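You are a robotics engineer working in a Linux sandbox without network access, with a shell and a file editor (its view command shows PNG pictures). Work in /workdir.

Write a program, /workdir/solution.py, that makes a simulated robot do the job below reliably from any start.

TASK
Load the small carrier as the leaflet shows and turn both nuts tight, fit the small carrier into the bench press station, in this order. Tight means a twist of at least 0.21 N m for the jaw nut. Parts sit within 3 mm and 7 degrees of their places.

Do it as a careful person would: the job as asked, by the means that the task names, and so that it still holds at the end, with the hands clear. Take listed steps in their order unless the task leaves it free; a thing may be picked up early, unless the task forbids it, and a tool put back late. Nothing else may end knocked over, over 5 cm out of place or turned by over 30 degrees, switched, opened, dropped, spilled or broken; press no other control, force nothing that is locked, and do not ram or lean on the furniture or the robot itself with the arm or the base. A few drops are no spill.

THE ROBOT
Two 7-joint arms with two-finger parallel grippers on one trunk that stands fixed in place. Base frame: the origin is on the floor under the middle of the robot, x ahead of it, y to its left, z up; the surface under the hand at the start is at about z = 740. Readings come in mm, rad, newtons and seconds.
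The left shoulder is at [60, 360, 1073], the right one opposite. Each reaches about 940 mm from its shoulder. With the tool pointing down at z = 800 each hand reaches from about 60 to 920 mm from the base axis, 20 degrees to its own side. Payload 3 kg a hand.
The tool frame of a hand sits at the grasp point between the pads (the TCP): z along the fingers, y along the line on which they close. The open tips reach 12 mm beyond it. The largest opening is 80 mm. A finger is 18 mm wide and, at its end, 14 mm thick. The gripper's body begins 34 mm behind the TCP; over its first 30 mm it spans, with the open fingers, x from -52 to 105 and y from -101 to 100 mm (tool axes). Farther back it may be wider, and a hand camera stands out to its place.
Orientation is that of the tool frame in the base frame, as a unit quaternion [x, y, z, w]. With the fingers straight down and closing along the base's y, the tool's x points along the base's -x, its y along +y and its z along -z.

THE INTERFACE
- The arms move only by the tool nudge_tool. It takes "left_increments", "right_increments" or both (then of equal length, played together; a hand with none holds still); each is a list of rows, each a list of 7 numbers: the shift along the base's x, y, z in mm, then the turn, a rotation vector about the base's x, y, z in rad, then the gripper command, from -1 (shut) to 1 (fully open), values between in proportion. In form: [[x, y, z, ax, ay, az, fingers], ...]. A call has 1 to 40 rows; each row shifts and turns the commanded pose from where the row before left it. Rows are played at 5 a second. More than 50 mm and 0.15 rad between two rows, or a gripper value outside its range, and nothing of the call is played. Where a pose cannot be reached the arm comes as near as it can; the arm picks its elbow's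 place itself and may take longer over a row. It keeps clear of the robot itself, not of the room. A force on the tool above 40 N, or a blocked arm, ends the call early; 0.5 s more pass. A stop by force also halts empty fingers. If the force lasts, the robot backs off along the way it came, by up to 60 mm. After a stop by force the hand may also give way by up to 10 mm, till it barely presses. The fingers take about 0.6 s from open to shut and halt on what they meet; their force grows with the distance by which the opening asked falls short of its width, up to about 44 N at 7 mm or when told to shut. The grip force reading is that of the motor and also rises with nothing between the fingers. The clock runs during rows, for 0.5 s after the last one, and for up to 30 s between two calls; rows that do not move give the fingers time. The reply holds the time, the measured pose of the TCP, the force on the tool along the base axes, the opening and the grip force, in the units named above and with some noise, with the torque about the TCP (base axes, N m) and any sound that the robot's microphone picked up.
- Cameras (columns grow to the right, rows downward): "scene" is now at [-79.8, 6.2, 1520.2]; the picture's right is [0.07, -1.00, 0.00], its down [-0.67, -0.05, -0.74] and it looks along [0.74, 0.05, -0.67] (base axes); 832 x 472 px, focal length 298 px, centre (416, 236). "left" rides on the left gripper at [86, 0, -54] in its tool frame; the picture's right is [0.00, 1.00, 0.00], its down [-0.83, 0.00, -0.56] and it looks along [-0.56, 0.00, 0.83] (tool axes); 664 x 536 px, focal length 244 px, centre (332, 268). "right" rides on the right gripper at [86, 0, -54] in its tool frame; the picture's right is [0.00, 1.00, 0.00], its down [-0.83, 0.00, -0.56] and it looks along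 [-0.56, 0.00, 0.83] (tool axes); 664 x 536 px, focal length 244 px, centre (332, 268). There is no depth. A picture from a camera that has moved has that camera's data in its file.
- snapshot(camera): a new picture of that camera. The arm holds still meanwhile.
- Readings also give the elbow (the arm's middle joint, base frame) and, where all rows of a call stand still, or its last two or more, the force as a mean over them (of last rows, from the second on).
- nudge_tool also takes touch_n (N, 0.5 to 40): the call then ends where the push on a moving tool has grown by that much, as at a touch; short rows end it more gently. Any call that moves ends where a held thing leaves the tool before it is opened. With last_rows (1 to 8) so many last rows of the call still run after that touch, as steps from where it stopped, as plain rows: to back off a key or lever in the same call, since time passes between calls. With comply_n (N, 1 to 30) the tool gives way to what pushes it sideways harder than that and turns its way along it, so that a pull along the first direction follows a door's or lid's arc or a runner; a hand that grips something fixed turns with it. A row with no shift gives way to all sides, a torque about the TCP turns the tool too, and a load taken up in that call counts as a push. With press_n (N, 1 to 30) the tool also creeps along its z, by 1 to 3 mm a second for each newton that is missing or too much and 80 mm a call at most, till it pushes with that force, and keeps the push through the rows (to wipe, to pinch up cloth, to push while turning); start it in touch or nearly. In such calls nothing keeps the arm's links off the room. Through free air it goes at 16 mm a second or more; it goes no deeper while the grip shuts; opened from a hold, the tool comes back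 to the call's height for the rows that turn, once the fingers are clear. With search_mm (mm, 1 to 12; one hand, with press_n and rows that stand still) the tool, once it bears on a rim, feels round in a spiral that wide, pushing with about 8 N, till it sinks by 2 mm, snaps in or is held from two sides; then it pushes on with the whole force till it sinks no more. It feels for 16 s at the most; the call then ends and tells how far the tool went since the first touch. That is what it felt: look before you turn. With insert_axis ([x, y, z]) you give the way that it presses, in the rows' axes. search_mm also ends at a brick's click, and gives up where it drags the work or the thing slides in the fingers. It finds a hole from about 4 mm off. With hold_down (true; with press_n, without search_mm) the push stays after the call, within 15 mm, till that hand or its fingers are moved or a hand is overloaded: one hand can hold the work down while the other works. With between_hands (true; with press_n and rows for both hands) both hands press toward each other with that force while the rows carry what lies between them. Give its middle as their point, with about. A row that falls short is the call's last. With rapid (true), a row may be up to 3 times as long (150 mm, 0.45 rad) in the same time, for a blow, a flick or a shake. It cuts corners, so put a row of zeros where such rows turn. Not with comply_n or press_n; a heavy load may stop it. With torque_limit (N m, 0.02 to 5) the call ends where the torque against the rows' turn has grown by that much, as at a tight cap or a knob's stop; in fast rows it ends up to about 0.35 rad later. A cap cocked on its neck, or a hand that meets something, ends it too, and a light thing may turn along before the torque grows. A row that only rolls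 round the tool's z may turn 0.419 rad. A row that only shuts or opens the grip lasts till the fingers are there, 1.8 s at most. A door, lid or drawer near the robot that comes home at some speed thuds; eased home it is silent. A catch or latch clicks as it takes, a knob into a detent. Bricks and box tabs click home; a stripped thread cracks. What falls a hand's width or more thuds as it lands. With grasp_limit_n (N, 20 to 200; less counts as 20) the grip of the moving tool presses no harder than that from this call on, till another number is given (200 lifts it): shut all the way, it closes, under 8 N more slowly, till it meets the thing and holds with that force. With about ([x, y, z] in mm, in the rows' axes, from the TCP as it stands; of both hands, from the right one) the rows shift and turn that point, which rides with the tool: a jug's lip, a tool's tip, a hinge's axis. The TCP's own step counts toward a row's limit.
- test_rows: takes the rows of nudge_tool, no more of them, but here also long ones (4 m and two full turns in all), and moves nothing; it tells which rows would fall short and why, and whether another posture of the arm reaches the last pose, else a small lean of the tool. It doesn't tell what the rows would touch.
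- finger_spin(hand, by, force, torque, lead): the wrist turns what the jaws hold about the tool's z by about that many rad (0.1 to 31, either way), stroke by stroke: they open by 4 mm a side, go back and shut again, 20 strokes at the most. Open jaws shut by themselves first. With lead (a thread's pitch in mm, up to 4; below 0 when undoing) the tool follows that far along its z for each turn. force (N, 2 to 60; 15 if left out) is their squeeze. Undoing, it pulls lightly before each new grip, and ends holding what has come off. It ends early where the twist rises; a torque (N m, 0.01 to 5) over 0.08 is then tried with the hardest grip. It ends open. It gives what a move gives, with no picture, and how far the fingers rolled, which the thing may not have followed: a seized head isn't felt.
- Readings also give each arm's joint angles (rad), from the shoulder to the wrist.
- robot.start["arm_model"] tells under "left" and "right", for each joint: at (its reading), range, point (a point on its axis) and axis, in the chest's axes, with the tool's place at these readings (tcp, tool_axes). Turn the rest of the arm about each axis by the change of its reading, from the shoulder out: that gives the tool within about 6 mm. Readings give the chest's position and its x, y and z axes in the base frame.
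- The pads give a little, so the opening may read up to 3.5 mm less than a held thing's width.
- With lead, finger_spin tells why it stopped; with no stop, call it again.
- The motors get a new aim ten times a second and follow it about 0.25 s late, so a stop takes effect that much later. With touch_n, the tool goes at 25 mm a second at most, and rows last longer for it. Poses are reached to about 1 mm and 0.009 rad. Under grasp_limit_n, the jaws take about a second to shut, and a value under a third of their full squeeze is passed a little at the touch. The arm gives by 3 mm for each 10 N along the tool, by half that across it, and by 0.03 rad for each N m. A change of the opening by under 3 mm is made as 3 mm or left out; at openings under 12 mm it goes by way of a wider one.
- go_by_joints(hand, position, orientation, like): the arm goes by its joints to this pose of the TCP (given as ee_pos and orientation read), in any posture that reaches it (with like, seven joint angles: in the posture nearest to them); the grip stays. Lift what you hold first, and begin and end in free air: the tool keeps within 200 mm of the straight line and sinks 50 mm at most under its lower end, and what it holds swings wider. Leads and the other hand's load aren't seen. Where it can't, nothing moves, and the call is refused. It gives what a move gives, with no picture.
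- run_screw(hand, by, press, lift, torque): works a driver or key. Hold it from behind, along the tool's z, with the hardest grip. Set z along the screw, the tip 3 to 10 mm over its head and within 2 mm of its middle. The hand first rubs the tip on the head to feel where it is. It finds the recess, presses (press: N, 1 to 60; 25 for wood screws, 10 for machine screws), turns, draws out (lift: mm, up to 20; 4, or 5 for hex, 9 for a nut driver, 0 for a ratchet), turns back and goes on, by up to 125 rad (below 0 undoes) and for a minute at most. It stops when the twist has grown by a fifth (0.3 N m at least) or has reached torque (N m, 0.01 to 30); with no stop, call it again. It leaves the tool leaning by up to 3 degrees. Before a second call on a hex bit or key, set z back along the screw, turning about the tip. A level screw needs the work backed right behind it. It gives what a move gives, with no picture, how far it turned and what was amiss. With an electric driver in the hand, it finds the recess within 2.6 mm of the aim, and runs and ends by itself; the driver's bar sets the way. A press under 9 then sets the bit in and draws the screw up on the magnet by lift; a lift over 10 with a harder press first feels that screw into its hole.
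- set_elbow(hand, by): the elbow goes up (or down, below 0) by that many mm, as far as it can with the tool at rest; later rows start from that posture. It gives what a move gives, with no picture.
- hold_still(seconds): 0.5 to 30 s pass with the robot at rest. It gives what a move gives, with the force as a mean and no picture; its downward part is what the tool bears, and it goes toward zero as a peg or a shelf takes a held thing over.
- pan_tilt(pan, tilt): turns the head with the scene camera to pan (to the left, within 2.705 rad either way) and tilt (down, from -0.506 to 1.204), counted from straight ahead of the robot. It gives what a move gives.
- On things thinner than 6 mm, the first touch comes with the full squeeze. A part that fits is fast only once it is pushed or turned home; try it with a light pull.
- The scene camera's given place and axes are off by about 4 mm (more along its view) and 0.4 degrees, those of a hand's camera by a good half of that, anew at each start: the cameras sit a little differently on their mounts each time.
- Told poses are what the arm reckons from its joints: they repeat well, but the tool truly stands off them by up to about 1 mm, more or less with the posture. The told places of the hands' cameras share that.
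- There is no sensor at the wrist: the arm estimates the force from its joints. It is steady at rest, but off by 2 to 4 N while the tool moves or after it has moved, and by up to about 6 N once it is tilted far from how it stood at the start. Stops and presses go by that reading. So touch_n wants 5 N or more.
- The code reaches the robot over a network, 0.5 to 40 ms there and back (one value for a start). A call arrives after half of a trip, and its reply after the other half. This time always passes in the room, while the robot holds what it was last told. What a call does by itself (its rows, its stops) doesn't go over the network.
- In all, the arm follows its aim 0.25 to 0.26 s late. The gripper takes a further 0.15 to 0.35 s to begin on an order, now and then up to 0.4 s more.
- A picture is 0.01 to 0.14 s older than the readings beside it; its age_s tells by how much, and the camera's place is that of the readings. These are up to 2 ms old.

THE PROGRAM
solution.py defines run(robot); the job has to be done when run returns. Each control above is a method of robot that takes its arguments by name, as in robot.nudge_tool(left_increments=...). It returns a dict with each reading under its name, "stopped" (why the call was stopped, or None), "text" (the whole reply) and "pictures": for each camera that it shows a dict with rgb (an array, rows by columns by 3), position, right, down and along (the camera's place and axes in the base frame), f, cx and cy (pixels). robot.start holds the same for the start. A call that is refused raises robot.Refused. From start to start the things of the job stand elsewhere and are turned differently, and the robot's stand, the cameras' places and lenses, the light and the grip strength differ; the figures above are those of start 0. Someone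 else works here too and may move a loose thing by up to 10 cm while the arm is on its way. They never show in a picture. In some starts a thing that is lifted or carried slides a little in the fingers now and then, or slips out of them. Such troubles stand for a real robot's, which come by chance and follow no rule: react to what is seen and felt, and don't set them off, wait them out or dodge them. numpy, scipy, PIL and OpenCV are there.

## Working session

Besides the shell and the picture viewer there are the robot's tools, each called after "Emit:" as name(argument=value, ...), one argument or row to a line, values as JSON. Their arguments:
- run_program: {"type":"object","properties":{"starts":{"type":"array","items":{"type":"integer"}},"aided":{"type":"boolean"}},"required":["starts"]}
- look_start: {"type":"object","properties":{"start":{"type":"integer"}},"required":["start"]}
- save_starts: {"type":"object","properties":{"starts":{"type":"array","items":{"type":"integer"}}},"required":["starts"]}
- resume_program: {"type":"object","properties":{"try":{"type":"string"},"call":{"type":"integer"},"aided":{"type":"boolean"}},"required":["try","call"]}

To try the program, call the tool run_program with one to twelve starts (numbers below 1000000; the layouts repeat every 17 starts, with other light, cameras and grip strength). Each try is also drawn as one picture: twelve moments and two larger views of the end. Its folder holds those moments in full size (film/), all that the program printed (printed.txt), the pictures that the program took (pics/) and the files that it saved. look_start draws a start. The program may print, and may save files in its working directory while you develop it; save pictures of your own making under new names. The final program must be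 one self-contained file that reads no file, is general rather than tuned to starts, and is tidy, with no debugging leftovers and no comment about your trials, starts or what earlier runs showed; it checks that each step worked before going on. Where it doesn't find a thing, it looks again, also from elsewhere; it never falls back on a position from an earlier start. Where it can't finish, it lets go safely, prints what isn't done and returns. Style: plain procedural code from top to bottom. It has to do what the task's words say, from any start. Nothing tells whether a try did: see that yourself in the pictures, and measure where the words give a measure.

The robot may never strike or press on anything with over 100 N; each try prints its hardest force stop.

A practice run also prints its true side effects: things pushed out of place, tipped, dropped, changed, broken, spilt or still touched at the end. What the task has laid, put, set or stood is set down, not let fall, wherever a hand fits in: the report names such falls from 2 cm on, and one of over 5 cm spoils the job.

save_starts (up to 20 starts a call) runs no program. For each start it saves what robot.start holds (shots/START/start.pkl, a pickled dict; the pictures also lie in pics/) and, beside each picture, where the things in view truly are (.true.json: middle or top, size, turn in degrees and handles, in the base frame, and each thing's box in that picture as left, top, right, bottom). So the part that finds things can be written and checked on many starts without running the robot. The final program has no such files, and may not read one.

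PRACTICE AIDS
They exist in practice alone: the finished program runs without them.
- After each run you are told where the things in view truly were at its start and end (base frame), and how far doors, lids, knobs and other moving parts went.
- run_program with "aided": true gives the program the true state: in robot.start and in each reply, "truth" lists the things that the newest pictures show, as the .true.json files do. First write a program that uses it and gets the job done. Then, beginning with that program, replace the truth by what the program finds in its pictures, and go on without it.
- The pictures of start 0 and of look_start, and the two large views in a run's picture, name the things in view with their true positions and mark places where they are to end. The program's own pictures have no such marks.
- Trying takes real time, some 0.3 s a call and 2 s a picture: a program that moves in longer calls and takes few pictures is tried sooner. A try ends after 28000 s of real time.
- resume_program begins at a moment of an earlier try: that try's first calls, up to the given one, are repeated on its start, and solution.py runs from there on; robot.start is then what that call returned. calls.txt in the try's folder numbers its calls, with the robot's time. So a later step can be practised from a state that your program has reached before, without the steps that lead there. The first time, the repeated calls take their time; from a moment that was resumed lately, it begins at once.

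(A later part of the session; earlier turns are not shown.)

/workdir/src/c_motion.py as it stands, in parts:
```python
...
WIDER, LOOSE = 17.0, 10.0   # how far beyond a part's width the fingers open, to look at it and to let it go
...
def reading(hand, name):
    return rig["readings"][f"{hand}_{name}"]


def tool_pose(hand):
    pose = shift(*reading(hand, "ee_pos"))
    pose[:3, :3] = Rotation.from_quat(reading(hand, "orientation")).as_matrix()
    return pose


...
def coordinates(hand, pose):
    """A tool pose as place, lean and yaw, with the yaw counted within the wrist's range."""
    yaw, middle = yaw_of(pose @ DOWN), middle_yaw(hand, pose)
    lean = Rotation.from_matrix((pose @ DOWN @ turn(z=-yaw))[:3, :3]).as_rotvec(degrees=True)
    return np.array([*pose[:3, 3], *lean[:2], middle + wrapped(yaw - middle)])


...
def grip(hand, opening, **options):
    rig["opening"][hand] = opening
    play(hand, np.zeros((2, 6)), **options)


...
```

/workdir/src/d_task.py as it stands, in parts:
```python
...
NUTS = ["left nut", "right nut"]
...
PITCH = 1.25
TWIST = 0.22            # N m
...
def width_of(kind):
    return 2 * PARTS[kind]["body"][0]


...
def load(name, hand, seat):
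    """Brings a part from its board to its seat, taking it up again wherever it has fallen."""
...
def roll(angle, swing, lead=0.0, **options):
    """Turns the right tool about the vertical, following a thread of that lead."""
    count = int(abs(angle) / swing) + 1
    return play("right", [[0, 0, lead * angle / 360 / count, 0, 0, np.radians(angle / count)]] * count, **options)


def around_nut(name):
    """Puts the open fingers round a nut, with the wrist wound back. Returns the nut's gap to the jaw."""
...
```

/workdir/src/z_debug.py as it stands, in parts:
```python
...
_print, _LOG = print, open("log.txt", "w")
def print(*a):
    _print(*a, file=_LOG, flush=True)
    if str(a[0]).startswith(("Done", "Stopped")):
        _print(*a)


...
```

```bash
cd /workdir; grep -nE "== (run_down|tighten)|tighten|stroke" runs/073_start124/log.txt | cut -c1-170 | sed -n 1,120p; grep -n "around_nut" runs/073_start124/log.txt | cut -c1-170
```

```text
200: 437.9 c311 == tighten_nuts
205: 454.5 c318 == run_down left nut
210: 470.1 c327    r stroke {} [641.7 155.6 846. ] F [0.6, -0.7, -0.6] Tz 0.07 w 29.0 44.1  
211: 473.4 c328    r stroke {} [642.4 155.6 845.2] F [-0.5, -2.1, 3.3] Tz 0.15 w 29.0 44.0  
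212: 474.8 c329    r stroke {} [641.6 155.8 844.6] F [-0.9, -0.4, -0.4] Tz -0.18 w 47.0 0.1  
216: 482.8 c334    r stroke {} [642.2 155.2 845.9] F [-0.3, -0.6, -0.2] Tz -0.01 w 28.8 43.7  
217: 486.1 c335    r stroke {} [642.2 155.  844.9] F [-0.6, 0.9, 2.3] Tz -0.06 w 28.8 43.4  
218: 487.2 c336    r stroke {} [641.9 154.7 844.4] F [0.2, 0.9, -0.2] Tz 0.01 w 46.9 0.1  
222: 494.4 c340    r stroke {} [641.9 154.5 844.8] F [2.3, -0.1, -0.1] Tz 0.19 w 28.8 44.1  
223: 497.7 c341    r stroke {} [641.9 154.6 843.7] F [-0.1, -1.1, 2.2] Tz -0.13 w 28.8 44.1  
224: 499.0 c342    r stroke {} [642.1 154.6 842.7] F [-0.7, -1.0, 0.1] Tz 0.15 w 46.9 0.1  
228: 506.6 c347    r stroke {} [641.8 154.5 843.9] F [-0.6, -0.7, -1.6] Tz -0.02 w 28.8 44.1  
229: 509.9 c348    r stroke {} [642.2 154.5 842.9] F [-0.4, -0.4, 1.3] Tz 0.06 w 28.8 44.4  
230: 511.2 c349    r stroke {} [642.2 154.1 841.9] F [0.8, -0.5, -1.8] Tz 0.14 w 46.9 0.1  
234: 518.3 c353    r stroke {} [642.1 154.7 842.3] F [-0.6, 0.3, -0.5] Tz 0.02 w 29.0 43.9  
235: 521.6 c354    r stroke {} [642.3 154.6 841.3] F [-1.6, -1.4, -0.2] Tz 0.1 w 29.0 44.6  
236: 522.8 c355    r stroke {} [642.3 154.6 841.3] F [-1.5, -1.1, -0.6] Tz 0.13 w 47.0 0.0  
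240: 530.4 c360    r stroke {} [642.4 154.8 841.6] F [-1.1, 0.1, -1.1] Tz 0.0 w 28.8 43.3  
241: 533.7 c361    r stroke {} [642.1 155.  840.5] F [-1.6, 2.5, -1.0] Tz -0.11 w 28.8 43.8  
242: 535.0 c362    r stroke {} [642.4 154.  840.6] F [-1.2, 0.0, -1.4] Tz 0.11 w 46.9 0.0  
246: 542.0 c366    r stroke {} [642.2 154.7 839.9] F [-0.7, -1.4, 0.4] Tz 0.1 w 29.0 44.1  
247: 545.4 c367    r stroke {} [642.5 154.5 838.9] F [-0.6, -0.1, -1.1] Tz -0.02 w 29.0 43.9  
248: 546.7 c368    r stroke {} [642.5 154.4 838.9] F [-0.1, -0.1, -1.1] Tz -0.05 w 47.0 0.1  
252: 553.6 c372    r stroke {} [642.8 154.3 838.6] F [-1.1, 0.7, -0.8] Tz 0.04 w 29.1 44.4  
253: 554.7 c373    r stroke {} [642.8 154.2 838.4] F [-1.8, 0.5, 0.0] Tz -0.08 w 29.1 43.4  
254: 556.0 c374    r stroke {} [642.8 154.2 838.4] F [-0.6, 0.5, 0.0] Tz -0.06 w 47.0 0.1  
258: 558.1 c377 == run_down right nut
263: 569.3 c385    r stroke {} [639.2  22.1 846. ] F [0.2, -1.5, -1.0] Tz 0.03 w 28.6 43.9  
264: 572.6 c386    r stroke {} [639.2  22.2 845.3] F [0.4, -0.2, -0.9] Tz 0.04 w 28.3 44.2  
265: 573.9 c387    r stroke {} [639.2  22.2 845.3] F [0.0, 0.3, -0.8] Tz 0.06 w 47.3 0.0  
269: 581.2 c391    r stroke {} [639.4  22.  845.1] F [-0.2, -0.5, -0.1] Tz 0.04 w 28.4 43.7  
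270: 584.5 c392    r stroke {} [639.4  22.1 844.3] F [-0.8, -0.7, 2.4] Tz -0.02 w 28.4 43.8  
271: 585.8 c393    r stroke {} [639.4  22.1 843.2] F [0.1, -0.1, 0.0] Tz -0.03 w 47.5 0.0  
275: 593.7 c398    r stroke {} [639.7  22.3 845.1] F [0.3, -0.5, -0.4] Tz -0.14 w 28.3 43.3  
276: 597.0 c399    r stroke {} [639.3  22.3 843.9] F [-0.9, 0.4, 2.0] Tz -0.01 w 28.3 43.5  
277: 598.4 c400    r stroke {} [639.6  22.3 843.2] F [-1.4, 1.4, -0.1] Tz 0.02 w 47.3 0.1  
281: 605.5 c404    r stroke {} [639.7  22.4 843. ] F [0.6, -1.3, -1.3] Tz -0.04 w 28.4 43.7  
282: 608.8 c405    r stroke {} [639.4  22.5 842.3] F [-0.8, 0.5, -0.3] Tz 0.02 w 28.3 44.3  
283: 610.0 c406    r stroke {} [639.5  22.4 842.3] F [-0.3, 0.7, -0.3] Tz 0.05 w 47.3 0.0  
287: 617.1 c410    r stroke {} [639.4  21.9 842. ] F [0.4, -0.8, 0.3] Tz 0.06 w 28.3 43.9  
288: 620.4 c411    r stroke {} [639.4  22.  841.2] F [-2.6, -0.9, 2.2] Tz 0.0 w 28.3 43.7  
289: 621.8 c412    r stroke {} [639.7  22.  840.1] F [-0.4, -0.1, -0.6] Tz 0.03 w 47.3 0.1  
293: 629.4 c417    r stroke {} [639.8  22.5 841. ] F [0.6, 0.5, -0.2] Tz 0.2 w 28.4 43.8  
294: 632.7 c418    r stroke {} [639.5  22.4 840.1] F [-0.2, -0.7, -0.7] Tz 0.06 w 28.3 44.1  
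295: 634.0 c419    r stroke {} [639.5  22.4 840.1] F [-0.7, -1.3, -0.6] Tz 0.07 w 47.3 0.1  
299: 641.1 c423    r stroke {} [639.7  22.3 839.7] F [-0.2, -0.9, 0.5] Tz -0.01 w 28.4 43.7  
300: 644.4 c424    r stroke {} [639.5  22.5 838.5] F [-1.2, 1.6, -0.4] Tz -0.02 w 28.4 44.0  
301: 645.7 c425    r stroke {} [639.6  22.5 838.5] F [-0.5, 1.0, -0.4] Tz 0.01 w 47.5 0.0  
305: 652.5 c429    r stroke {} [639.3  22.2 838.7] F [-1.6, -0.1, 0.3] Tz -0.14 w 28.6 43.8  
306: 653.6 c430    r stroke {} [639.3  22.3 838.5] F [0.2, -1.0, -0.3] Tz 0.14 w 28.6 43.7  
307: 654.7 c431    r stroke {} [639.3  22.3 838.6] F [-0.3, -0.5, -0.3] Tz 0.04 w 47.5 0.1  
314: 663.5 c439    r stroke {} [639.5  22.5 839.2] F [0.2, -2.3, -0.6] Tz 0.16 w 28.3 44.1  
315: 664.2 c440    r stroke {} [639.5  22.4 839.1] F [-0.6, -0.7, 0.4] Tz 0.09 w 28.3 43.7  
316: 665.3 c441    r stroke {} [639.5  22.4 839.2] F [-0.6, -0.4, 0.5] Tz -0.05 w 47.3 0.2  
321: 676.0 c449    r stroke {} [642.  154.5 838.6] F [-1.1, 0.3, 1.2] Tz 0.03 w 29.0 43.6  
322: 676.8 c450    r stroke {} [642.2 154.5 838.6] F [-0.3, 0.4, -0.5] Tz 0.18 w 29.0 44.0  
323: 677.9 c451    r stroke {} [642.1 154.6 838.6] F [-0.5, 0.7, -0.5] Tz -0.01 w 47.0 0.0  
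328: 688.9 c459    r stroke {} [640.1  22.9 839.5] F [-0.5, 0.0, -0.5] Tz 0.07 w 28.8 43.7  
329: 689.6 c460    r stroke {} [640.2  22.7 839.4] F [0.5, -0.8, -0.5] Tz 0.15 w 28.8 43.9  
330: 690.9 c461    r stroke {} [640.1  22.8 839.5] F [-0.4, 0.4, -0.2] Tz 0.03 w 46.8 0.0  
335: 700.9 c469    r stroke {} [642.3 154.2 839.3] F [-1.3, 0.1, 0.4] Tz 0.03 w 28.3 44.3  
336: 702.0 c470    r stroke {} [642.1 154.1 839.2] F [-0.1, 0.5, -0.1] Tz 0.33 w 28.3 43.9  
337: 703.4 c471    r stroke {} [642.1 154.1 839.3] F [0.2, 0.6, 0.0] Tz 0.18 w 47.3 0.1  
338: 703.4 c471 == tighten right nut
343: 714.0 c479    r tighten {} [639.6  22.2 839.2] F [-1.4, -1.3, -1.2] Tz 0.04 w 28.8 44.2  
344: 715.2 c480    r tighten {'torque_limit': 0.22} [639.5  22.2 839.3] F [-0.2, 0.9, -1.2] Tz -0.25 w 28.3 44.0 STOP  the torque grew by the amount asked; the com 
345: 716.1 c481    r tighten {'torque_limit': 0.44} [639.6  22.3 839.3] F [-0.8, 2.1, -0.2] Tz 0.08 w 28.3 44.1 STOP  the torque grew by the amount asked; the com 
346: 717.4 c482    r tighten {} [639.6  22.2 839.3] F [-0.7, 1.4, -0.4] Tz 0.1 w 47.3 0.1  
347: 717.4 c482 == tighten left nut
352: 727.8 c490    r tighten {} [642.4 154.3 839.1] F [-1.0, 2.1, 0.1] Tz -0.13 w 28.8 43.0  
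353: 728.6 c491    r tighten {'torque_limit': 0.22} [642.5 154.3 839.2] F [-1.7, 0.6, -1.5] Tz -0.08 w 28.8 44.4 STOP  the torque grew by the amount asked; the com 
354: 729.6 c492    r tighten {'torque_limit': 0.44} [642.3 154.4 839.1] F [-0.9, 1.7, 0.0] Tz -0.06 w 28.6 44.0 STOP  the torque grew by the amount asked; the com 
355: 730.7 c493    r tighten {} [642.3 154.4 839. ] F [-0.6, 1.2, 0.3] Tz 0.01 w 46.6 0.1  
356: 730.7 c493 == tighten right nut
361: 740.5 c501    r tighten {} [640.2  22.6 838.6] F [-0.3, 1.1, -0.2] Tz -0.11 w 29.0 44.7  
362: 741.3 c502    r tighten {'torque_limit': 0.22} [640.2  22.7 838.8] F [1.5, 0.7, -0.9] Tz -0.27 w 29.0 43.8 STOP  the torque grew by the amount asked; the com 
363: 742.4 c503    r tighten {'torque_limit': 0.44} [640.2  22.5 838.8] F [-0.7, 1.8, 1.0] Tz -0.11 w 28.3 44.1 STOP  the torque grew by the amount asked; the com 
364: 743.8 c504    r tighten {} [640.2  22.4 838.8] F [-0.8, 1.0, 1.0] Tz 0.1 w 47.3 0.0  
365: 743.8 c504 == tighten left nut
370: 755.6 c513    r tighten {} [642.7 154.6 839.3] F [0.8, -0.1, -0.8] Tz -0.15 w 28.4 43.8  
371: 756.5 c514    r tighten {'torque_limit': 0.22} [642.7 154.6 839.2] F [-1.0, -0.4, -0.1] Tz -0.29 w 28.3 44.0 STOP  the torque grew by the amount asked; the com 
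372: 757.4 c515    r tighten {'torque_limit': 0.44} [642.6 154.7 839.2] F [-0.1, 0.7, 0.5] Tz -0.04 w 28.3 43.5 STOP  the torque grew by the amount asked; the com 
373: 758.7 c516    r tighten {} [642.6 154.6 839.3] F [0.6, 0.8, 0.0] Tz 0.04 w 47.3 0.1  
374: 758.7 c516 == tighten right nut
379: 769.7 c524    r tighten {} [640.1  22.5 838.8] F [0.1, 0.7, -0.1] Tz -0.11 w 28.8 44.1  
380: 770.5 c525    r tighten {'torque_limit': 0.22} [640.2  22.6 839.1] F [0.0, 0.7, -0.8] Tz -0.13 w 28.8 44.4 STOP  the torque grew by the amount asked; the com 
381: 771.3 c526    r tighten {'torque_limit': 0.44} [640.3  22.5 839.2] F [0.2, 1.1, 0.0] Tz 0.0 w 28.6 44.3 STOP  the torque grew by the amount asked; the com 
382: 772.6 c527    r tighten {} [640.3  22.4 839.2] F [-0.3, 0.1, 0.0] Tz 0.0 w 46.6 0.0  
383: 772.6 c527 == tighten left nut
388: 783.4 c535    r tighten {} [642.1 154.5 838.5] F [0.0, 1.2, -0.4] Tz 0.14 w 28.8 43.9  
389: 784.8 c536    r tighten {'torque_limit': 0.22} [642.1 154.7 839. ] F [-0.5, -0.6, 0.2] Tz -0.15 w 28.3 44.4 STOP  the torque grew by the amount asked; the com 
390: 785.6 c537    r tighten {'torque_limit': 0.44} [642.1 154.7 839. ] F [-1.7, 2.1, -0.2] Tz -0.15 w 28.3 44.2 STOP  the torque grew by the amount asked; the com 
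391: 786.8 c538    r tighten {} [642.1 154.7 839. ] F [-1.1, 0.5, -0.4] Tz -0.08 w 47.3 0.0  
392: 789.4 c540    l tighten_nuts {} [489.7  90.8 767.5] F [-0.7, 2.3, 2.8] Tz 0.04 w 59.9 0.1  
207: 466.0 c323    r around_nut {'touch_n': 8} [640.9 156.6 846.1] F [0.0, -0.6, 0.4] Tz 0.09 w 47.0 0.1  
209: 467.0 c325   #325 around_nut nut (641.2 155.0 831.4 y179.6 t0.1) share 0.75 | true-est [0.8 1. ] z [831.0, 846.0] yaw -1.0 tilt 0
213: 478.1 c330    r around_nut {} [641.9 156.8 845.1] F [-0.5, -1.4, 0.1] Tz -0.02 w 47.0 0.1  
215: 479.1 c332   #332 around_nut nut (642.7 155.9 830.9 y-0.7 t0.0) share 0.72 | true-est [-0.7 -0.9] z [830.0, 845.0] yaw 59.0 tilt 0
219: 490.5 c337    r around_nut {} [641.5 154.9 844.9] F [0.4, -0.4, -0.2] Tz 0.14 w 46.9 0.0  
221: 491.5 c339   #339 around_nut nut (642.0 153.9 829.4 y-0.9 t0.1) share 0.76 | true-est [0.  1.1] z [829.0, 844.0] yaw 119.0 tilt 0
225: 502.5 c343    r around_nut {} [641.7 155.1 842.8] F [-0.1, -1.1, -2.1] Tz -0.02 w 46.9 0.0  
227: 503.5 c345   #345 around_nut nut (642.5 155.3 828.7 y-0.8 t0.0) share 0.72 | true-est [-0.5 -0.3] z [828.0, 843.0] yaw 179.0 tilt 0
231: 514.6 c350    r around_nut {} [642.  154.8 842.5] F [-0.7, 0.6, -0.6] Tz 0.04 w 46.9 0.1  
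233: 515.7 c352   #352 around_nut nut (641.8 154.0 827.1 y-0.9 t0.1) share 0.75 | true-est [0.2 1. ] z [827.0, 842.0] yaw 238.0 tilt 0
237: 526.1 c356    r around_nut {} [641.8 154.5 840.5] F [-1.2, -0.2, -1.7] Tz 0.01 w 47.0 0.0  
239: 527.1 c358   #358 around_nut nut (642.6 155.2 826.6 y-1.0 t0.0) share 0.68 | true-est [-0.6 -0.2] z [826.0, 841.0] yaw -62.0 tilt 0
243: 538.5 c363    r around_nut {} [642.8 154.2 840.3] F [0.6, -0.8, -0.5] Tz 0.07 w 46.9 0.1  
245: 539.5 c365   #365 around_nut nut (641.7 153.6 824.8 y-1.0 t0.1) share 0.73 | true-est [0.3 1.4] z [825.0, 840.0] yaw -2.0 tilt 0
249: 550.0 c369    r around_nut {} [642.6 153.9 839.4] F [0.5, -0.2, -0.9] Tz 0.02 w 47.0 0.1  
251: 551.0 c371   #371 around_nut nut (641.8 153.8 824.1 y-1.0 t0.1) share 0.75 | true-est [0.2 1.2] z [824.0, 839.0] yaw 58.0 tilt 0
255: 557.1 c375    r around_nut {} [642.5 154.3 838.7] F [-2.1, -0.7, -0.7] Tz 0.07 w 47.0 0.1  
257: 558.1 c377   #377 around_nut nut (642.1 153.0 823.8 y-1.2 t0.1) share 0.74 | true-est [-0.1  1. ] z [824.0, 839.0] yaw -2.0 tilt 0
260: 565.8 c382    r around_nut {'touch_n': 8} [639.3  22.3 845.8] F [-0.4, -1.0, -1.5] Tz 0.06 w 47.0 0.0  
262: 566.8 c384   #384 around_nut nut (639.4 22.1 831.5 y178.7 t0.0) share 0.74 | true-est [-0.4 -0.1] z [831.0, 846.0] yaw -1.0 tilt 0
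266: 577.2 c388    r around_nut {} [639.3  22.  845.1] F [-0.1, -0.1, -0.7] Tz -0.1 w 47.3 0.0  
268: 578.2 c390   #390 around_nut nut (639.8 22.4 830.5 y-1.3 t0.0) share 0.76 | true-est [-0.8 -0.4] z [830.0, 845.0] yaw 61.0 tilt 0
272: 589.1 c394    r around_nut {} [639.1  22.7 843.6] F [-0.3, 1.0, -0.9] Tz 0.08 w 47.5 0.0  
274: 590.1 c396   #396 around_nut nut (639.7 22.4 829.7 y-1.3 t0.0) share 0.74 | true-est [-0.7 -0.4] z [829.0, 844.0] yaw 122.0 tilt 0
278: 601.7 c401    r around_nut {} [638.8  23.1 842.8] F [-0.8, 0.0, -0.8] Tz 0.07 w 47.3 0.0  
280: 602.7 c403   #403 around_nut nut (639.8 22.6 828.6 y-1.3 t0.0) share 0.72 | true-est [-0.8 -0.6] z [828.0, 843.0] yaw 182.0 tilt 0
284: 613.3 c407    r around_nut {} [639.3  21.7 841.7] F [-0.9, 0.1, 0.3] Tz -0.04 w 47.3 0.1  
286: 614.3 c409   #409 around_nut nut (640.0 22.4 827.5 y-1.3 t0.0) share 0.76 | true-est [-1.  -0.4] z [827.0, 842.0] yaw 242.0 tilt 0
290: 625.1 c413    r around_nut {} [639.   22.4 840.6] F [-0.3, 0.6, -0.1] Tz 0.18 w 47.3 0.1  
292: 626.1 c415   #415 around_nut nut (639.8 22.6 826.4 y-1.2 t0.0) share 0.71 | true-est [-0.8 -0.6] z [826.0, 841.0] yaw -58.0 tilt 0
296: 637.3 c420    r around_nut {} [639.7  22.4 839.6] F [0.1, -0.8, 0.0] Tz -0.1 w 47.3 0.0  
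298: 638.3 c422   #422 around_nut nut (640.1 22.7 825.5 y-1.2 t0.0) share 0.73 | true-est [-1.1 -0.7] z [825.0, 840.0] yaw 3.0 tilt 0
302: 649.0 c426    r around_nut {} [639.6  22.5 839.4] F [-0.8, -0.3, 0.5] Tz -0.11 w 47.5 0.1  
304: 650.0 c428   #428 around_nut nut (639.9 22.7 824.5 y-1.2 t0.0) share 0.74 | true-est [-0.9 -0.7] z [824.0, 839.0] yaw 62.0 tilt 0
308: 655.8 c432    r around_nut {} [639.7  22.2 837.7] F [-0.4, -1.2, -0.8] Tz 0.09 w 47.5 0.0  
310: 656.8 c434   #434 around_nut nut (640.0 22.8 824.2 y-1.2 t0.0) share 0.73 | true-est [-1.  -0.8] z [824.0, 839.0] yaw 3.0 tilt 0
311: 659.5 c436    r around_nut {} [639.2  22.8 839.2] F [-0.3, -1.0, -1.1] Tz 0.02 w 47.5 0.1  
313: 660.5 c438   #438 around_nut nut (640.1 22.9 824.4 y-1.2 t0.0) share 0.73 | true-est [-1.1 -0.9] z [824.0, 839.0] yaw 3.0 tilt 0
318: 672.3 c446    r around_nut {'touch_n': 8} [642.1 154.5 838.6] F [-0.6, 0.3, 0.7] Tz 0.05 w 47.3 0.1  
320: 673.3 c448   #448 around_nut nut (641.2 153.3 823.5 y-1.0 t0.1) share 0.77 | true-est [0.8 0.7] z [824.0, 839.0] yaw -2.0 tilt 0
325: 684.8 c456    r around_nut {'touch_n': 8} [639.7  23.1 839.4] F [-0.9, 0.0, -0.7] Tz 0.1 w 47.0 0.1  
327: 685.8 c458   #458 around_nut nut (640.2 23.1 824.2 y-1.1 t0.1) share 0.75 | true-est [-1.2 -1.1] z [824.0, 839.0] yaw -17.0 tilt 0
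332: 697.6 c466    r around_nut {'touch_n': 8} [642.2 154.2 839.2] F [-1.0, 0.4, -0.1] Tz 0.02 w 46.8 0.0  
334: 698.6 c468   #468 around_nut nut (641.8 153.2 823.6 y-1.1 t0.1) share 0.73 | true-est [0.2 0.8] z [824.0, 839.0] yaw -21.0 tilt 0
340: 710.2 c476    r around_nut {'touch_n': 8} [639.5  22.3 839.1] F [-0.9, -0.8, -1.8] Tz 0.03 w 47.3 0.1  
342: 711.2 c478   #478 around_nut nut (640.3 22.9 824.4 y-1.1 t0.0) share 0.71 | true-est [-0.3  0.1] z [824.0, 839.0] yaw -37.0 tilt 0
349: 724.3 c487    r around_nut {'touch_n': 8} [642.6 154.  838.7] F [-0.3, 0.7, 0.2] Tz -0.03 w 47.3 0.1  
351: 725.3 c489   #489 around_nut nut (642.2 153.6 823.8 y-1.1 t0.1) share 0.73 | true-est [-0.2  1.4] z [824.0, 839.0] yaw -37.0 tilt 0
358: 737.1 c498    r around_nut {'touch_n': 8} [640.1  22.8 838.6] F [-1.3, 1.4, -0.1] Tz -0.09 w 46.6 0.0  
360: 738.1 c500   #500 around_nut nut (639.5 22.2 823.7 y-1.1 t0.1) share 0.73 | true-est [ 0.5 -0.2] z [824.0, 839.0] yaw -43.0 tilt 0
367: 750.8 c509    r around_nut {'touch_n': 8} [642.3 154.8 838.4] F [-0.6, 0.3, -0.5] Tz -0.11 w 47.3 0.1  
369: 751.8 c511   #511 around_nut nut (642.0 153.4 823.5 y-1.1 t0.1) share 0.78 | true-est [0.  0.6] z [824.0, 839.0] yaw -52.0 tilt 0
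376: 765.5 c521    r around_nut {'touch_n': 8} [640.1  22.5 838.8] F [-0.8, 0.6, -0.2] Tz 0.0 w 47.3 0.0  
378: 766.5 c523   #523 around_nut nut (640.6 22.9 824.2 y-1.0 t0.1) share 0.74 | true-est [-0.6  0.1] z [824.0, 839.0] yaw -48.0 tilt 0
385: 779.5 c532    r around_nut {'touch_n': 8} [641.9 154.7 838.3] F [-0.9, 1.3, -0.5] Tz 0.15 w 46.6 0.0  
387: 780.5 c534   #534 around_nut nut (641.5 153.6 823.6 y-1.0 t0.1) share 0.78 | true-est [0.5 1.4] z [824.0, 839.0] yaw -58.0 tilt 0
```

```bash
cd /workdir; sed -n 120,200p src/z_debug.py; ls runs/073_start124 runs/073_start124/pics | head -30; grep -E "^ *(52[0-9]|53[0-9]) " runs/073_start124/calls.txt | cut -c1-400
```

```text
_refine = refine


def refine(views, kind, pose, leans, relief):
    out, share = _refine(views, kind, pose, leans, relief)
    if len(leans) == 3:
        _say("     refine", len(leans), kind, _p(middle_of(kind, out) @ shift(*-out[:3, 3]) @ out), "share %.2f" % share, _true(kind, middle_of(kind, out)))
    return out, share


_sightings = sightings


def sightings(views, kind, centre, radius, relief, count):
    _D.setdefault("sight", []).append(dict(call=_D["calls"], kind=kind, centre=centre, radius=radius, loaded=dict(loaded), bench=dict(bench), waiting=dict(waiting), truth=_D["truth"],
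                                           views=[{k: v for k, v in w.items() if k not in ("rgb", "maps", "solids")} for w in views]))
    radius > 50 and _say("     truly", [(t["centre"], t["yaw"] + 90, t["tilt"], t["foot_top_z"]) for t in _D["truth"] if t["name"] == _TN[kind]])
    return _sightings(views, kind, centre, radius, relief, count)


_pick = pick


def pick(hand, kind, pose, square, width):
    grasp = inverse(pose) @ square
    if not alike(grasp, usual_grasp(kind), 0.1, 0.1) or tilt_of(pose) > 1:
        _say("     grasp", coordinates(hand, square), "in part", grasp[:3, 3], "z", grasp[:3, 2], "y", grasp[:3, 1], "w", width)
    return _pick(hand, kind, pose, square, width)


_play = play
_INJECT = {"p": 0.0, "most": 1, "rng": np.random.default_rng(0), "count": {}}


def play(hand, steps, **options):
    callers = [_sys._getframe(k).f_code.co_name for k in (1, 2, 3)]
    if "carry" in callers and _INJECT["p"] and rig["opening"][hand] == 0 and _INJECT["count"].get(len(loaded), 0) < _INJECT["most"]:
        hits = np.flatnonzero(_INJECT["rng"].random(len(steps)) < _INJECT["p"])
        if len(hits) and hits[0] < 36:
            k = hits[0]
            _INJECT["count"][len(loaded)] = _INJECT["count"].get(len(loaded), 0) + 1
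            rows = [[*map(float, step), -1 if n < k else (held["width"] + 4) / 40 - 1] for n, step in enumerate(steps[:k + 3])]
            rig["readings"] = rig["robot"].nudge_tool(**{f"{hand}_increments": rows})
            pause(1.0)
            _say("!! INJECTED DROP", held["kind"], reading(hand, "ee_pos"))
            rise(hand, 20)
            grip(hand, 0)
            return False
    return _play(hand, steps, **options)


_wind = wind_up


def wind_up():
    _tb.print_exc(limit=-4, file=_LOG)
    _wind()


_run = run


def run(robot):
    try:
        _run(_Robot(robot))
        _say("RETURNED")
    except Exception:
        _tb.print_exc(limit=-3, file=_sys.stdout)
        for c in ("left", "right", "scene"):
            robot.snapshot(camera=c)
    finally:
        _pk.dump((_D["log"], _D.get("states"), _D.get("sight")), open("log.pkl", "wb"))
runs/073_start124:
calls.txt
film
film.png
log.pkl
log.txt
pics
printed.txt
solution.py

runs/073_start124/pics:
000_left.json
000_left.png
000_right.json
000_right.png
000_scene.json
000_scene.png
003_right.json
003_right.png
008_left.json
008_left.png
012_left.json
012_left.png
015_left.json
015_left.png
019_left.json
019_left.png
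030_left.json
030_left.png
035_left.json
520 763.9 s nudge_tool
521 765.5 s nudge_tool
522 766.5 s hold_still
523 766.5 s snapshot
524 769.7 s nudge_tool
525 770.5 s nudge_tool
526 771.3 s nudge_tool
527 772.6 s nudge_tool
528 774.7 s nudge_tool
529 775.7 s hold_still
530 775.7 s snapshot
531 777.9 s nudge_tool
532 779.5 s nudge_tool
533 780.5 s hold_still
534 780.5 s snapshot
535 783.4 s nudge_tool
536 784.8 s nudge_tool
537 785.6 s nudge_tool
538 786.8 s nudge_tool
539 788.1 s nudge_tool
```

```bash
cd /workdir; cat > u11.py <<'E'
import pickle,sys,glob,numpy as np
for d in sorted(glob.glob(sys.argv[1])):
    log,st,_=pickle.load(open(d+'/log.pkl','rb'))
    calls=sorted(c for c,v in st.items() if v[0]=='tighten')
    if not calls: continue
    seq={'L':[],'R':[]};seen=set()
    for e in log:
        if e['call']<calls[0] or e['call'] in seen: continue
        seen.add(e['call'])
        for t in e['truth']:
            if t['name']=='jaw nut' and t['centre'][2]>820:
                k='L' if t['centre'][1]>90 else 'R'
                y=t['yaw']+90
                if not seq[k] or abs(seq[k][-1][1]-y)>1.5: seq[k].append((e['call'],int(y)))
    g=[l for l in open(d+'/log.txt') if 'r tighten {}' in l][0].split(' w ')[1]
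    print(d[-12:],'grip',g.strip(),'tighten calls',calls); print('   L',seq['L']); print('   R',seq['R'])
E
python u11.py 'runs/073_start*'
```

```text
073_start124 grip 28.8 44.2 tighten calls [471, 482, 493, 504, 516, 527]
   L [(474, -37), (496, -52), (519, -58), (547, -66), (717, -64)]
   R [(474, -37), (485, -43), (507, -49), (530, -38), (717, -36)]
073_start125 grip 29.1 31.0 tighten calls [440, 452, 463, 474, 485, 497]
   L [(443, -29), (466, -60), (488, -63)]
   R [(443, -37), (455, -65), (488, -67)]
073_start126 grip 29.1 29.0 tighten calls [439, 450, 461, 472, 483, 495]
   L [(442, -34), (464, -59), (486, -64)]
   R [(442, -37), (453, -68), (475, -70), (498, -72), (726, -70)]
073_start127 grip 28.9 40.0 tighten calls [458, 469, 480, 491, 502, 513]
   L [(461, -37), (483, -44), (505, -57), (533, -64), (682, -62)]
   R [(461, -37), (472, -51), (494, -64), (516, -67), (682, -65)]
073_start128 grip 29.1 30.6 tighten calls [488, 499, 510, 521, 532, 543]
   L [(491, -33), (513, -53), (535, -59), (564, -64), (715, -62)]
   R [(491, -36), (502, -69), (524, -71), (715, -69)]
073_start129 grip 28.9 34.6 tighten calls [449, 460, 472, 483, 494, 506]
   L [(452, -37), (475, -39), (497, -55), (526, -61)]
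   R [(452, -36), (463, -61), (486, -74)]
073_start130 grip 28.6 23.4 tighten calls [452, 463, 475, 487, 498, 510]
   L [(455, -23), (478, -53), (501, -57), (531, -59)]
   R [(455, -28), (466, -60), (513, -62)]
073_start131 grip 28.8 43.4 tighten calls [489, 501, 513, 524, 536, 548]
   L [(492, -38), (516, -44), (539, -57), (568, -62)]
   R [(492, -35), (504, -50), (527, -73)]
073_start132 grip 28.9 35.4 tighten calls [450, 461, 472, 483, 495, 506]
   L [(453, -30), (475, -57)]
   R [(453, -36), (464, -51), (486, -56), (692, -54)]
073_start133 grip 28.8 30.3 tighten calls [455, 466, 477, 488, 499, 510]
   L [(458, -28), (480, -56), (502, -58), (531, -61), (682, -59)]
   R [(458, -34), (469, -69)]
073_start134 grip 28.8 24.0 tighten calls [691, 702, 713, 725, 736, 747, 758]
   L [(694, -21), (716, -47), (739, -50)]
   R [(694, -22), (705, -53), (728, -55), (750, -58)]
073_start135 grip 28.7 20.9 tighten calls [523, 535, 547, 558, 570, 582]
   L [(526, -18), (550, -53), (573, -56), (603, -58), (753, -56)]
   R [(526, -23), (538, -57), (561, -61), (603, -63), (726, -61)]
```

```bash
cd /workdir; grep -l grasp_limit_n runs/*/solution.py | tr '\n' ' '; for r in 069 070 071; do echo "== $r"; cat runs/${r}_start121/printed.txt | cut -c1-200 | head -50; tail -30 runs/${r}_start121/solution.py | cut -c1-160 | grep -v "^ *$" | tail -22; done
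```

```text
runs/017_start1/solution.py runs/017_start2/solution.py runs/017_start8/solution.py == 069
['t: 549.8', 'left_ee_pos: [486.7, 91.5, 768.2]', 'left_orientation: [0.001, 0.965, 0.003, 0.262]', 'left_ft_force: [-1.4, -2.6, -1.7]', 'left_mean force: [-1.29, -2.96, -1.64]', 'left_ft_torque: [0.1
small carrier [587.0, 89.0, 789.0] [740.0, 838.0] -90.0 0
clamp jaw [636.0, 88.0, 819.0] [814.0, 824.0] -90.0 0
jaw nut [636.0, 22.0, 831.0] [824.0, 839.0] -129.0 0
jaw nut [637.0, 154.0, 832.0] [824.0, 839.0] -131.0 0
def run(robot):
    print([l[:330] for l in robot.start["text"].split("\n") if l and not l.startswith(("chest", "head pan", "truth")) and "joint" not in l and "elbow" not in l]
    for t in robot.snapshot(camera="right")["truth"]:
        if t["name"] in ("small carrier", "jaw nut", "clamp jaw"):
            print(t["name"], t["centre"], t["foot_top_z"], t["yaw"], t["tilt"])
== 070
['t: 579.5', 'left_ee_pos: [486.4, 91.7, 768.2]', 'left_orientation: [0.003, 0.965, 0.003, 0.261]', 'left_ft_force: [1.0, -0.5, -1.4]', 'left_ft_torque: [-0.48, -0.42, -0.25]', 'left_grip_width: 41.9'
small carrier [587.0, 89.0, 789.0] [740.0, 838.0] -90.0 0
clamp jaw [636.0, 88.0, 819.0] [814.0, 824.0] -90.0 0
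jaw nut [636.0, 22.0, 831.0] [824.0, 839.0] 142.0 0
jaw nut [637.0, 154.0, 831.0] [824.0, 839.0] 63.0 0
def run(robot):
    print([l[:330] for l in robot.start["text"].split("\n") if l and not l.startswith(("chest", "head pan", "truth")) and "joint" not in l and "elbow" not in l]
    for t in robot.snapshot(camera="right")["truth"]:
        if t["name"] in ("small carrier", "jaw nut", "clamp jaw"):
            print(t["name"], t["centre"], t["foot_top_z"], t["yaw"], t["tilt"])
== 071
['t: 674.5', 'left_ee_pos: [486.2, 91.2, 768.2]', 'left_orientation: [0.009, 0.965, 0.001, 0.261]', 'left_ft_force: [-0.8, -1.4, -1.1]', 'left_ft_torque: [0.3, -0.19, 0.02]', 'left_grip_width: 41.9', 
small carrier [587.0, 87.0, 789.0] [740.0, 838.0] -91.0 0
clamp jaw [636.0, 86.0, 819.0] [814.0, 824.0] -91.0 0
jaw nut [635.0, 20.0, 831.0] [824.0, 839.0] 141.0 0
jaw nut [638.0, 152.0, 831.0] [824.0, 839.0] 63.0 0
def run(robot):
    print([l[:330] for l in robot.start["text"].split("\n") if l and not l.startswith(("chest", "head pan", "truth")) and "joint" not in l and "elbow" not in l]
    for t in robot.snapshot(camera="right")["truth"]:
        if t["name"] in ("small carrier", "jaw nut", "clamp jaw"):
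            print(t["name"], t["centre"], t["foot_top_z"], t["yaw"], t["tilt"])
```

```bash
cd /workdir; cat res.py
```

```text
#!/usr/bin/env python3
"""res.py RUN CALL codefile : build a dev solution that resumes with the state stored at or before CALL"""
import sys, pickle, base64, subprocess
run, call, code = sys.argv[1], int(sys.argv[2]), open(sys.argv[3]).read()
log, states = pickle.load(open(f"/workdir/runs/{run}/log.pkl", "rb"))[:2]
k = max(c for c in states if c <= call)
name, a, bench, loaded, lens, opening, waiting, held = (list(states[k]) + [{}, {}])[:8]
print("state at", k, name, [x for x in a if isinstance(x, str)], "loaded", list(loaded), opening)
blob = base64.b64encode(pickle.dumps((bench, loaded, lens, opening, waiting, held))).decode()
body = "\n".join("    " + l for l in code.split("\n"))
open("/workdir/src/_res.py", "w").write(f'''

def _run(robot):
    import base64
    b, l, lens, opening, w, h = _pk.loads(base64.b64decode("{blob}"))
    bench.update(b); loaded.update(l); waiting.update(w); held.update(h); rig["lens"] = lens
    rig.update(robot=robot, readings=robot.start, opening=opening)
    _D["calls"] = {call}
{body}
''')
subprocess.run(["./mk.sh", "src/_res.py"], cwd="/workdir")
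```

```bash
cd /workdir; cat > /tmp/c1.py <<'E'
def nuts():
    T = robot.snapshot(camera="right")["truth"]
    at = tool_pose("right")[:2, 3]
    t = min([t for t in T if t["name"] == "jaw nut"], key=lambda t: np.linalg.norm(t["centre"][:2] - at))
    return int(t["yaw"] + 90)
def st(tag):
    return "%s nut %d tool %.1f w %.1f Tz %.2f" % (tag, nuts(), coordinates("right", tool_pose("right"))[5], reading("right", "grip_width"), reading("right", "ft_torque")[2])
for name in NUTS[::-1] * 5:
    around_nut(name)
    out = [st("open")]
    grip("right", 0); out.append(st("shut"))
    firm = not roll(-30, 6, torque_limit=TWIST); out.append(st("proof%d" % firm))
    roll(-250, 12, PITCH, torque_limit=2 * TWIST); out.append(st("more"))
    grip("right", width_of("nut") + WIDER); out.append(st("open"))
    _print(name[0], " | ".join(out))
E
./res.py 073_start124 471 /tmp/c1.py
```

```text
1833 solution.py
state at 471 tighten ['right nut'] loaded ['left dowel', 'right dowel', 'nylon pad', 'far side plate', 'near side plate', 'finned head', 'clamp jaw', 'left nut', 'right nut'] {'left': 0, 'right': 47.0}
```

Emit:
resume_program(
  try="073_start124",
  call=471,
  aided=true,
)

```text
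start 124: the program ran to its end; ended at 845 s after 163 calls; force stops 0; side effects: sc carrier is still touched; picture: runs/074_start124/film.png
truly, at the start (base frame, mm): small carrier middle [723.0, 83.0, 789.0], turned -92.0 degrees; carrier dowel middle [657.0, 506.0, 757.0], turned -115.0 degrees; side plate middle [701.0, 458.0, 767.0], turned -115.0 degrees; carrier dowel middle [638.0, 465.0, 757.0], turned -115.0 degrees; side plate middle [659.0, 367.0, 767.0], turned -115.0 degrees; nylon pad middle [749.0, 312.0, 758.0], turned -115.0 degrees; finned head middle [801.0, 425.0, 781.0], turned -115.0 degrees; clamp jaw middle [778.0, -120.0, 763.0], turned -67.0 degrees; short guide middle [635.0, -108.0, 764.0], turned -67.0 degrees; guide drift middle [669.0, -190.0, 761.0], turned -67.0 degrees; short guide middle [652.0, -149.0, 764.0], turned -67.0 degrees; guide drift middle [687.0, -230.0, 761.0], turned -67.0 degrees; jaw nut middle [701.0, -109.0, 765.0], turned -67.0 degrees; jaw nut middle [732.0, -183.0, 765.0], turned -67.0 degrees; bench press station top [910.0, 90.0, 770.0], turned -90.0 degrees; jaw board middle [721.0, -144.0, 752.0], turned -67.0 degrees
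truly, at the end (base frame, mm): small carrier middle [591.0, 89.0, 789.0], turned -91.0 degrees; carrier dowel middle [640.0, 56.0, 756.0], turned -91.0 degrees; side plate middle [597.0, 89.0, 766.0], turned -92.0 degrees; carrier dowel middle [642.0, 120.0, 756.0], turned -89.0 degrees; side plate middle [684.0, 87.0, 766.0], turned -92.0 degrees; nylon pad middle [641.0, 88.0, 756.0], turned 89.0 degrees; finned head middle [642.0, 87.0, 787.0], turned -92.0 degrees; clamp jaw middle [641.0, 88.0, 819.0], turned -91.0 degrees; short guide middle [635.0, -108.0, 764.0], turned -67.0 degrees; guide drift middle [669.0, -190.0, 761.0], turned -67.0 degrees; short guide middle [652.0, -149.0, 764.0], turned -67.0 degrees; guide drift middle [687.0, -230.0, 761.0], turned -67.0 degrees; jaw nut middle [639.0, 22.0, 831.0], turned -160.0 degrees; jaw nut middle [642.0, 154.0, 831.0], turned -157.0 degrees; bench press station top [910.0, 90.0, 770.0], turned -90.0 degrees; head board middle [721.0, 394.0, 747.0], turned -115.0 degrees
r open nut -37 tool 228.4 w 47.3 Tz 0.17 | shut nut -37 tool 228.4 w 28.8 Tz 0.15 | proof1 nut -37 tool 217.2 w 28.3 Tz -0.19 | more nut -61 tool 194.0 w 28.3 Tz 0.00 | open nut -60 tool 194.6 w 47.3 Tz 0.22
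l open nut -37 tool 236.3 w 47.3 Tz -0.01 | shut nut -37 tool 236.3 w 28.8 Tz 0.11 | proof1 nut -37 tool 235.4 w 28.8 Tz -0.28 | more nut -41 tool 214.4 w 28.3 Tz -0.18 | open nut -40 tool 214.9 w 47.3 Tz -0.02
r open nut -60 tool 228.1 w 47.3 Tz -0.13 | shut nut -60 tool 228.0 w 28.4 Tz -0.18 | proof1 nut -60 tool 224.9 w 28.3 Tz -0.38 | more nut -64 tool 221.0 w 28.3 Tz -0.01 | open nut -64 tool 221.5 w 47.3 Tz 0.16
l open nut -40 tool 236.7 w 47.3 Tz -0.10 | shut nut -40 tool 236.8 w 28.7 Tz 0.11 | proof1 nut -45 tool 235.3 w 28.6 Tz 0.02 | more nut -58 tool 226.4 w 28.3 Tz 0.15 | open nut -58 tool 227.0 w 47.3 Tz 0.15
r open nut -65 tool 228.6 w 47.3 Tz 0.11 | shut nut -65 tool 228.5 w 28.7 Tz 0.15 | proof1 nut -65 tool 220.4 w 28.3 Tz -0.21 | more nut -70 tool 183.8 w 28.4 Tz 0.04 | open nut -70 tool 183.3 w 47.3 Tz 0.01
l open nut -59 tool 236.3 w 47.3 Tz 0.20 | shut nut -58 tool 236.3 w 28.8 Tz 0.12 | proof1 nut -61 tool 223.7 w 28.3 Tz -0.23 | more nut -65 tool 220.1 w 28.3 Tz -0.30 | open nut -65 tool 220.6 w 47.3 Tz 0.00
r open nut -70 tool 228.6 w 47.3 Tz 0.03 | shut nut -70 tool 228.2 w 29.0 Tz -0.04 | proof1 nut -70 tool 226.5 w 28.8 Tz -0.27 | more nut -70 tool 210.9 w 28.6 Tz -0.04 | open nut -70 tool 210.3 w 47.5 Tz -0.05
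l open nut -65 tool 236.6 w 47.5 Tz -0.20 | shut nut -65 tool 236.6 w 28.8 Tz -0.13 | proof1 nut -65 tool 235.9 w 28.8 Tz -0.12 | more nut -67 tool 214.1 w 28.4 Tz -0.03 | open nut -67 tool 214.1 w 47.5 Tz -0.06
r open nut -70 tool 228.2 w 47.5 Tz 0.01 | shut nut -70 tool 228.5 w 28.8 Tz -0.01 | proof1 nut -70 tool 226.7 w 28.8 Tz -0.46 | more nut -70 tool 211.6 w 28.4 Tz -0.08 | open nut -70 tool 211.6 w 47.5 Tz -0.16
l open nut -67 tool 236.5 w 47.5 Tz 0.19 | shut nut -67 tool 236.5 w 28.8 Tz 0.23 | proof1 nut -67 tool 235.5 w 28.8 Tz -0.28 | more nut -68 tool 216.5 w 28.3 Tz 0.03 | open nut -67 tool 216.6 w 47.3 Tz 0.06
```

```bash
cd /workdir; cat > /tmp/c1.py <<'E'
def nuts():
    T = robot.snapshot(camera="right")["truth"]
    at = tool_pose("right")[:2, 3]
    t = min([t for t in T if t["name"] == "jaw nut"], key=lambda t: np.linalg.norm(t["centre"][:2] - at))
    return int(t["yaw"] + 90)
def st(tag):
    return "%s %d tool %.0f w %.1f F %.0f/%.0f Tz %.2f" % (tag, nuts(), coordinates("right", tool_pose("right"))[5], reading("right", "grip_width"), reading("right", "gripper_force"), reading("left", "gripper_force"), reading("right", "ft_torque")[2])
for name in NUTS[::-1] * 4:
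    around_nut(name)
    out = [st("open")]
    grip("right", 0, grasp_limit_n=30); out.append(st("shut"))
    firm = not roll(-30, 6, torque_limit=TWIST); out.append(st("proof%d" % firm))
    roll(-250, 23, PITCH); out.append(st("more"))
    grip("right", width_of("nut") + WIDER, grasp_limit_n=200); out.append(st("open"))
    _print(name[0], " | ".join(out))
grip("right", 0); _print(st("shut"))
E
./res.py 073_start124 471 /tmp/c1.py
```

```text
1834 solution.py
state at 471 tighten ['right nut'] loaded ['left dowel', 'right dowel', 'nylon pad', 'far side plate', 'near side plate', 'finned head', 'clamp jaw', 'left nut', 'right nut'] {'left': 0, 'right': 47.0}
```

Emit:
resume_program(
  try="073_start124",
  call=471,
  aided=true,
)

```text
start 124: the program ran to its end; ended at 871 s after 133 calls; force stops 0; side effects: sc carrier is still touched; sc nut1 is still touched; picture: runs/075_start124/film.png
truly, at the start (base frame, mm): small carrier middle [723.0, 83.0, 789.0], turned -92.0 degrees; carrier dowel middle [657.0, 506.0, 757.0], turned -115.0 degrees; side plate middle [701.0, 458.0, 767.0], turned -115.0 degrees; carrier dowel middle [638.0, 465.0, 757.0], turned -115.0 degrees; side plate middle [659.0, 367.0, 767.0], turned -115.0 degrees; nylon pad middle [749.0, 312.0, 758.0], turned -115.0 degrees; finned head middle [801.0, 425.0, 781.0], turned -115.0 degrees; clamp jaw middle [778.0, -120.0, 763.0], turned -67.0 degrees; short guide middle [635.0, -108.0, 764.0], turned -67.0 degrees; guide drift middle [669.0, -190.0, 761.0], turned -67.0 degrees; short guide middle [652.0, -149.0, 764.0], turned -67.0 degrees; guide drift middle [687.0, -230.0, 761.0], turned -67.0 degrees; jaw nut middle [701.0, -109.0, 765.0],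 turned -67.0 degrees; jaw nut middle [732.0, -183.0, 765.0], turned -67.0 degrees; bench press station top [910.0, 90.0, 770.0], turned -90.0 degrees; jaw board middle [721.0, -144.0, 752.0], turned -67.0 degrees
truly, at the end (base frame, mm): small carrier middle [591.0, 88.0, 789.0], turned -92.0 degrees; side plate middle [597.0, 88.0, 766.0], turned -92.0 degrees; nylon pad middle [641.0, 87.0, 756.0], turned 88.0 degrees; finned head middle [641.0, 86.0, 787.0], turned -92.0 degrees; clamp jaw middle [641.0, 87.0, 819.0], turned -92.0 degrees; short guide middle [635.0, -108.0, 764.0], turned -67.0 degrees; guide drift middle [669.0, -190.0, 761.0], turned -67.0 degrees; short guide middle [652.0, -149.0, 764.0], turned -67.0 degrees; guide drift middle [687.0, -230.0, 761.0], turned -67.0 degrees; jaw nut middle [638.0, 21.0, 831.0], turned -147.0 degrees; jaw nut middle [642.0, 153.0, 831.0], turned -141.0 degrees; bench press station top [910.0, 90.0, 770.0], turned -90.0 degrees; head board middle [721.0, 394.0, 747.0], turned -115.0 degrees; jaw board middle [721.0, -144.0, 752.0], turned -67.0 degrees
r open -37 tool 228 w 47.3 F 0/44 Tz -0.04 | shut -37 tool 228 w 29.0 F 29/44 Tz -0.06 | proof1 -38 tool 217 w 28.6 F 27/44 Tz -0.22 | more -54 tool -33 w 29.0 F 22/44 Tz -0.10 | open -54 tool -33 w 47.0 F 0/44 Tz -0.08
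l open -37 tool 236 w 47.0 F 0/44 Tz 0.11 | shut -37 tool 236 w 29.1 F 29/45 Tz 0.17 | proof1 -38 tool 213 w 28.8 F 25/44 Tz -0.03 | more -43 tool -37 w 29.1 F 26/44 Tz 0.07 | open -43 tool -37 w 47.0 F 0/44 Tz 0.03
r open -55 tool 228 w 47.0 F 0/44 Tz -0.03 | shut -55 tool 228 w 28.6 F 29/44 Tz 0.11 | proof1 -55 tool 228 w 28.6 F 28/44 Tz -0.02 | more -55 tool -22 w 29.3 F 25/44 Tz 0.19 | open -55 tool -22 w 47.2 F 0/45 Tz 0.01
l open -44 tool 236 w 47.2 F 0/44 Tz -0.05 | shut -44 tool 237 w 28.7 F 29/44 Tz 0.13 | proof1 -44 tool 236 w 28.7 F 30/44 Tz 0.05 | more -46 tool -13 w 29.3 F 23/44 Tz 0.12 | open -46 tool -13 w 47.2 F 0/44 Tz -0.03
r open -55 tool 229 w 47.2 F 0/44 Tz -0.06 | shut -55 tool 228 w 28.6 F 29/43 Tz -0.11 | proof1 -55 tool 227 w 28.6 F 25/44 Tz 0.07 | more -56 tool -23 w 29.3 F 23/44 Tz 0.20 | open -56 tool -23 w 47.2 F 0/44 Tz 0.06
l open -46 tool 237 w 47.2 F 0/44 Tz 0.03 | shut -46 tool 237 w 28.6 F 30/44 Tz 0.07 | proof0 -46 tool 207 w 28.6 F 25/45 Tz 0.24 | more -48 tool -43 w 29.3 F 25/44 Tz 0.23 | open -48 tool -43 w 47.2 F 0/44 Tz 0.15
r open -56 tool 228 w 47.2 F 0/44 Tz -0.09 | shut -56 tool 228 w 28.6 F 27/44 Tz -0.04 | proof1 -56 tool 225 w 28.7 F 27/44 Tz -0.20 | more -57 tool -25 w 29.3 F 24/44 Tz 0.19 | open -57 tool -25 w 47.3 F 0/44 Tz -0.06
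l open -48 tool 236 w 47.3 F 0/43 Tz -0.01 | shut -48 tool 236 w 28.6 F 27/44 Tz 0.00 | proof1 -48 tool 235 w 28.6 F 27/44 Tz 0.10 | more -51 tool -14 w 29.3 F 24/44 Tz 0.15 | open -51 tool -14 w 47.0 F 0/44 Tz -0.01
shut -51 tool -14 w 28.8 F 44/44 Tz 0.07
```

```bash
cd /workdir; sed -i 's/grasp_limit_n=30/grasp_limit_n=38/' /tmp/c1.py; ./res.py 073_start124 471 /tmp/c1.py
```

```text
1834 solution.py
state at 471 tighten ['right nut'] loaded ['left dowel', 'right dowel', 'nylon pad', 'far side plate', 'near side plate', 'finned head', 'clamp jaw', 'left nut', 'right nut'] {'left': 0, 'right': 47.0}
```

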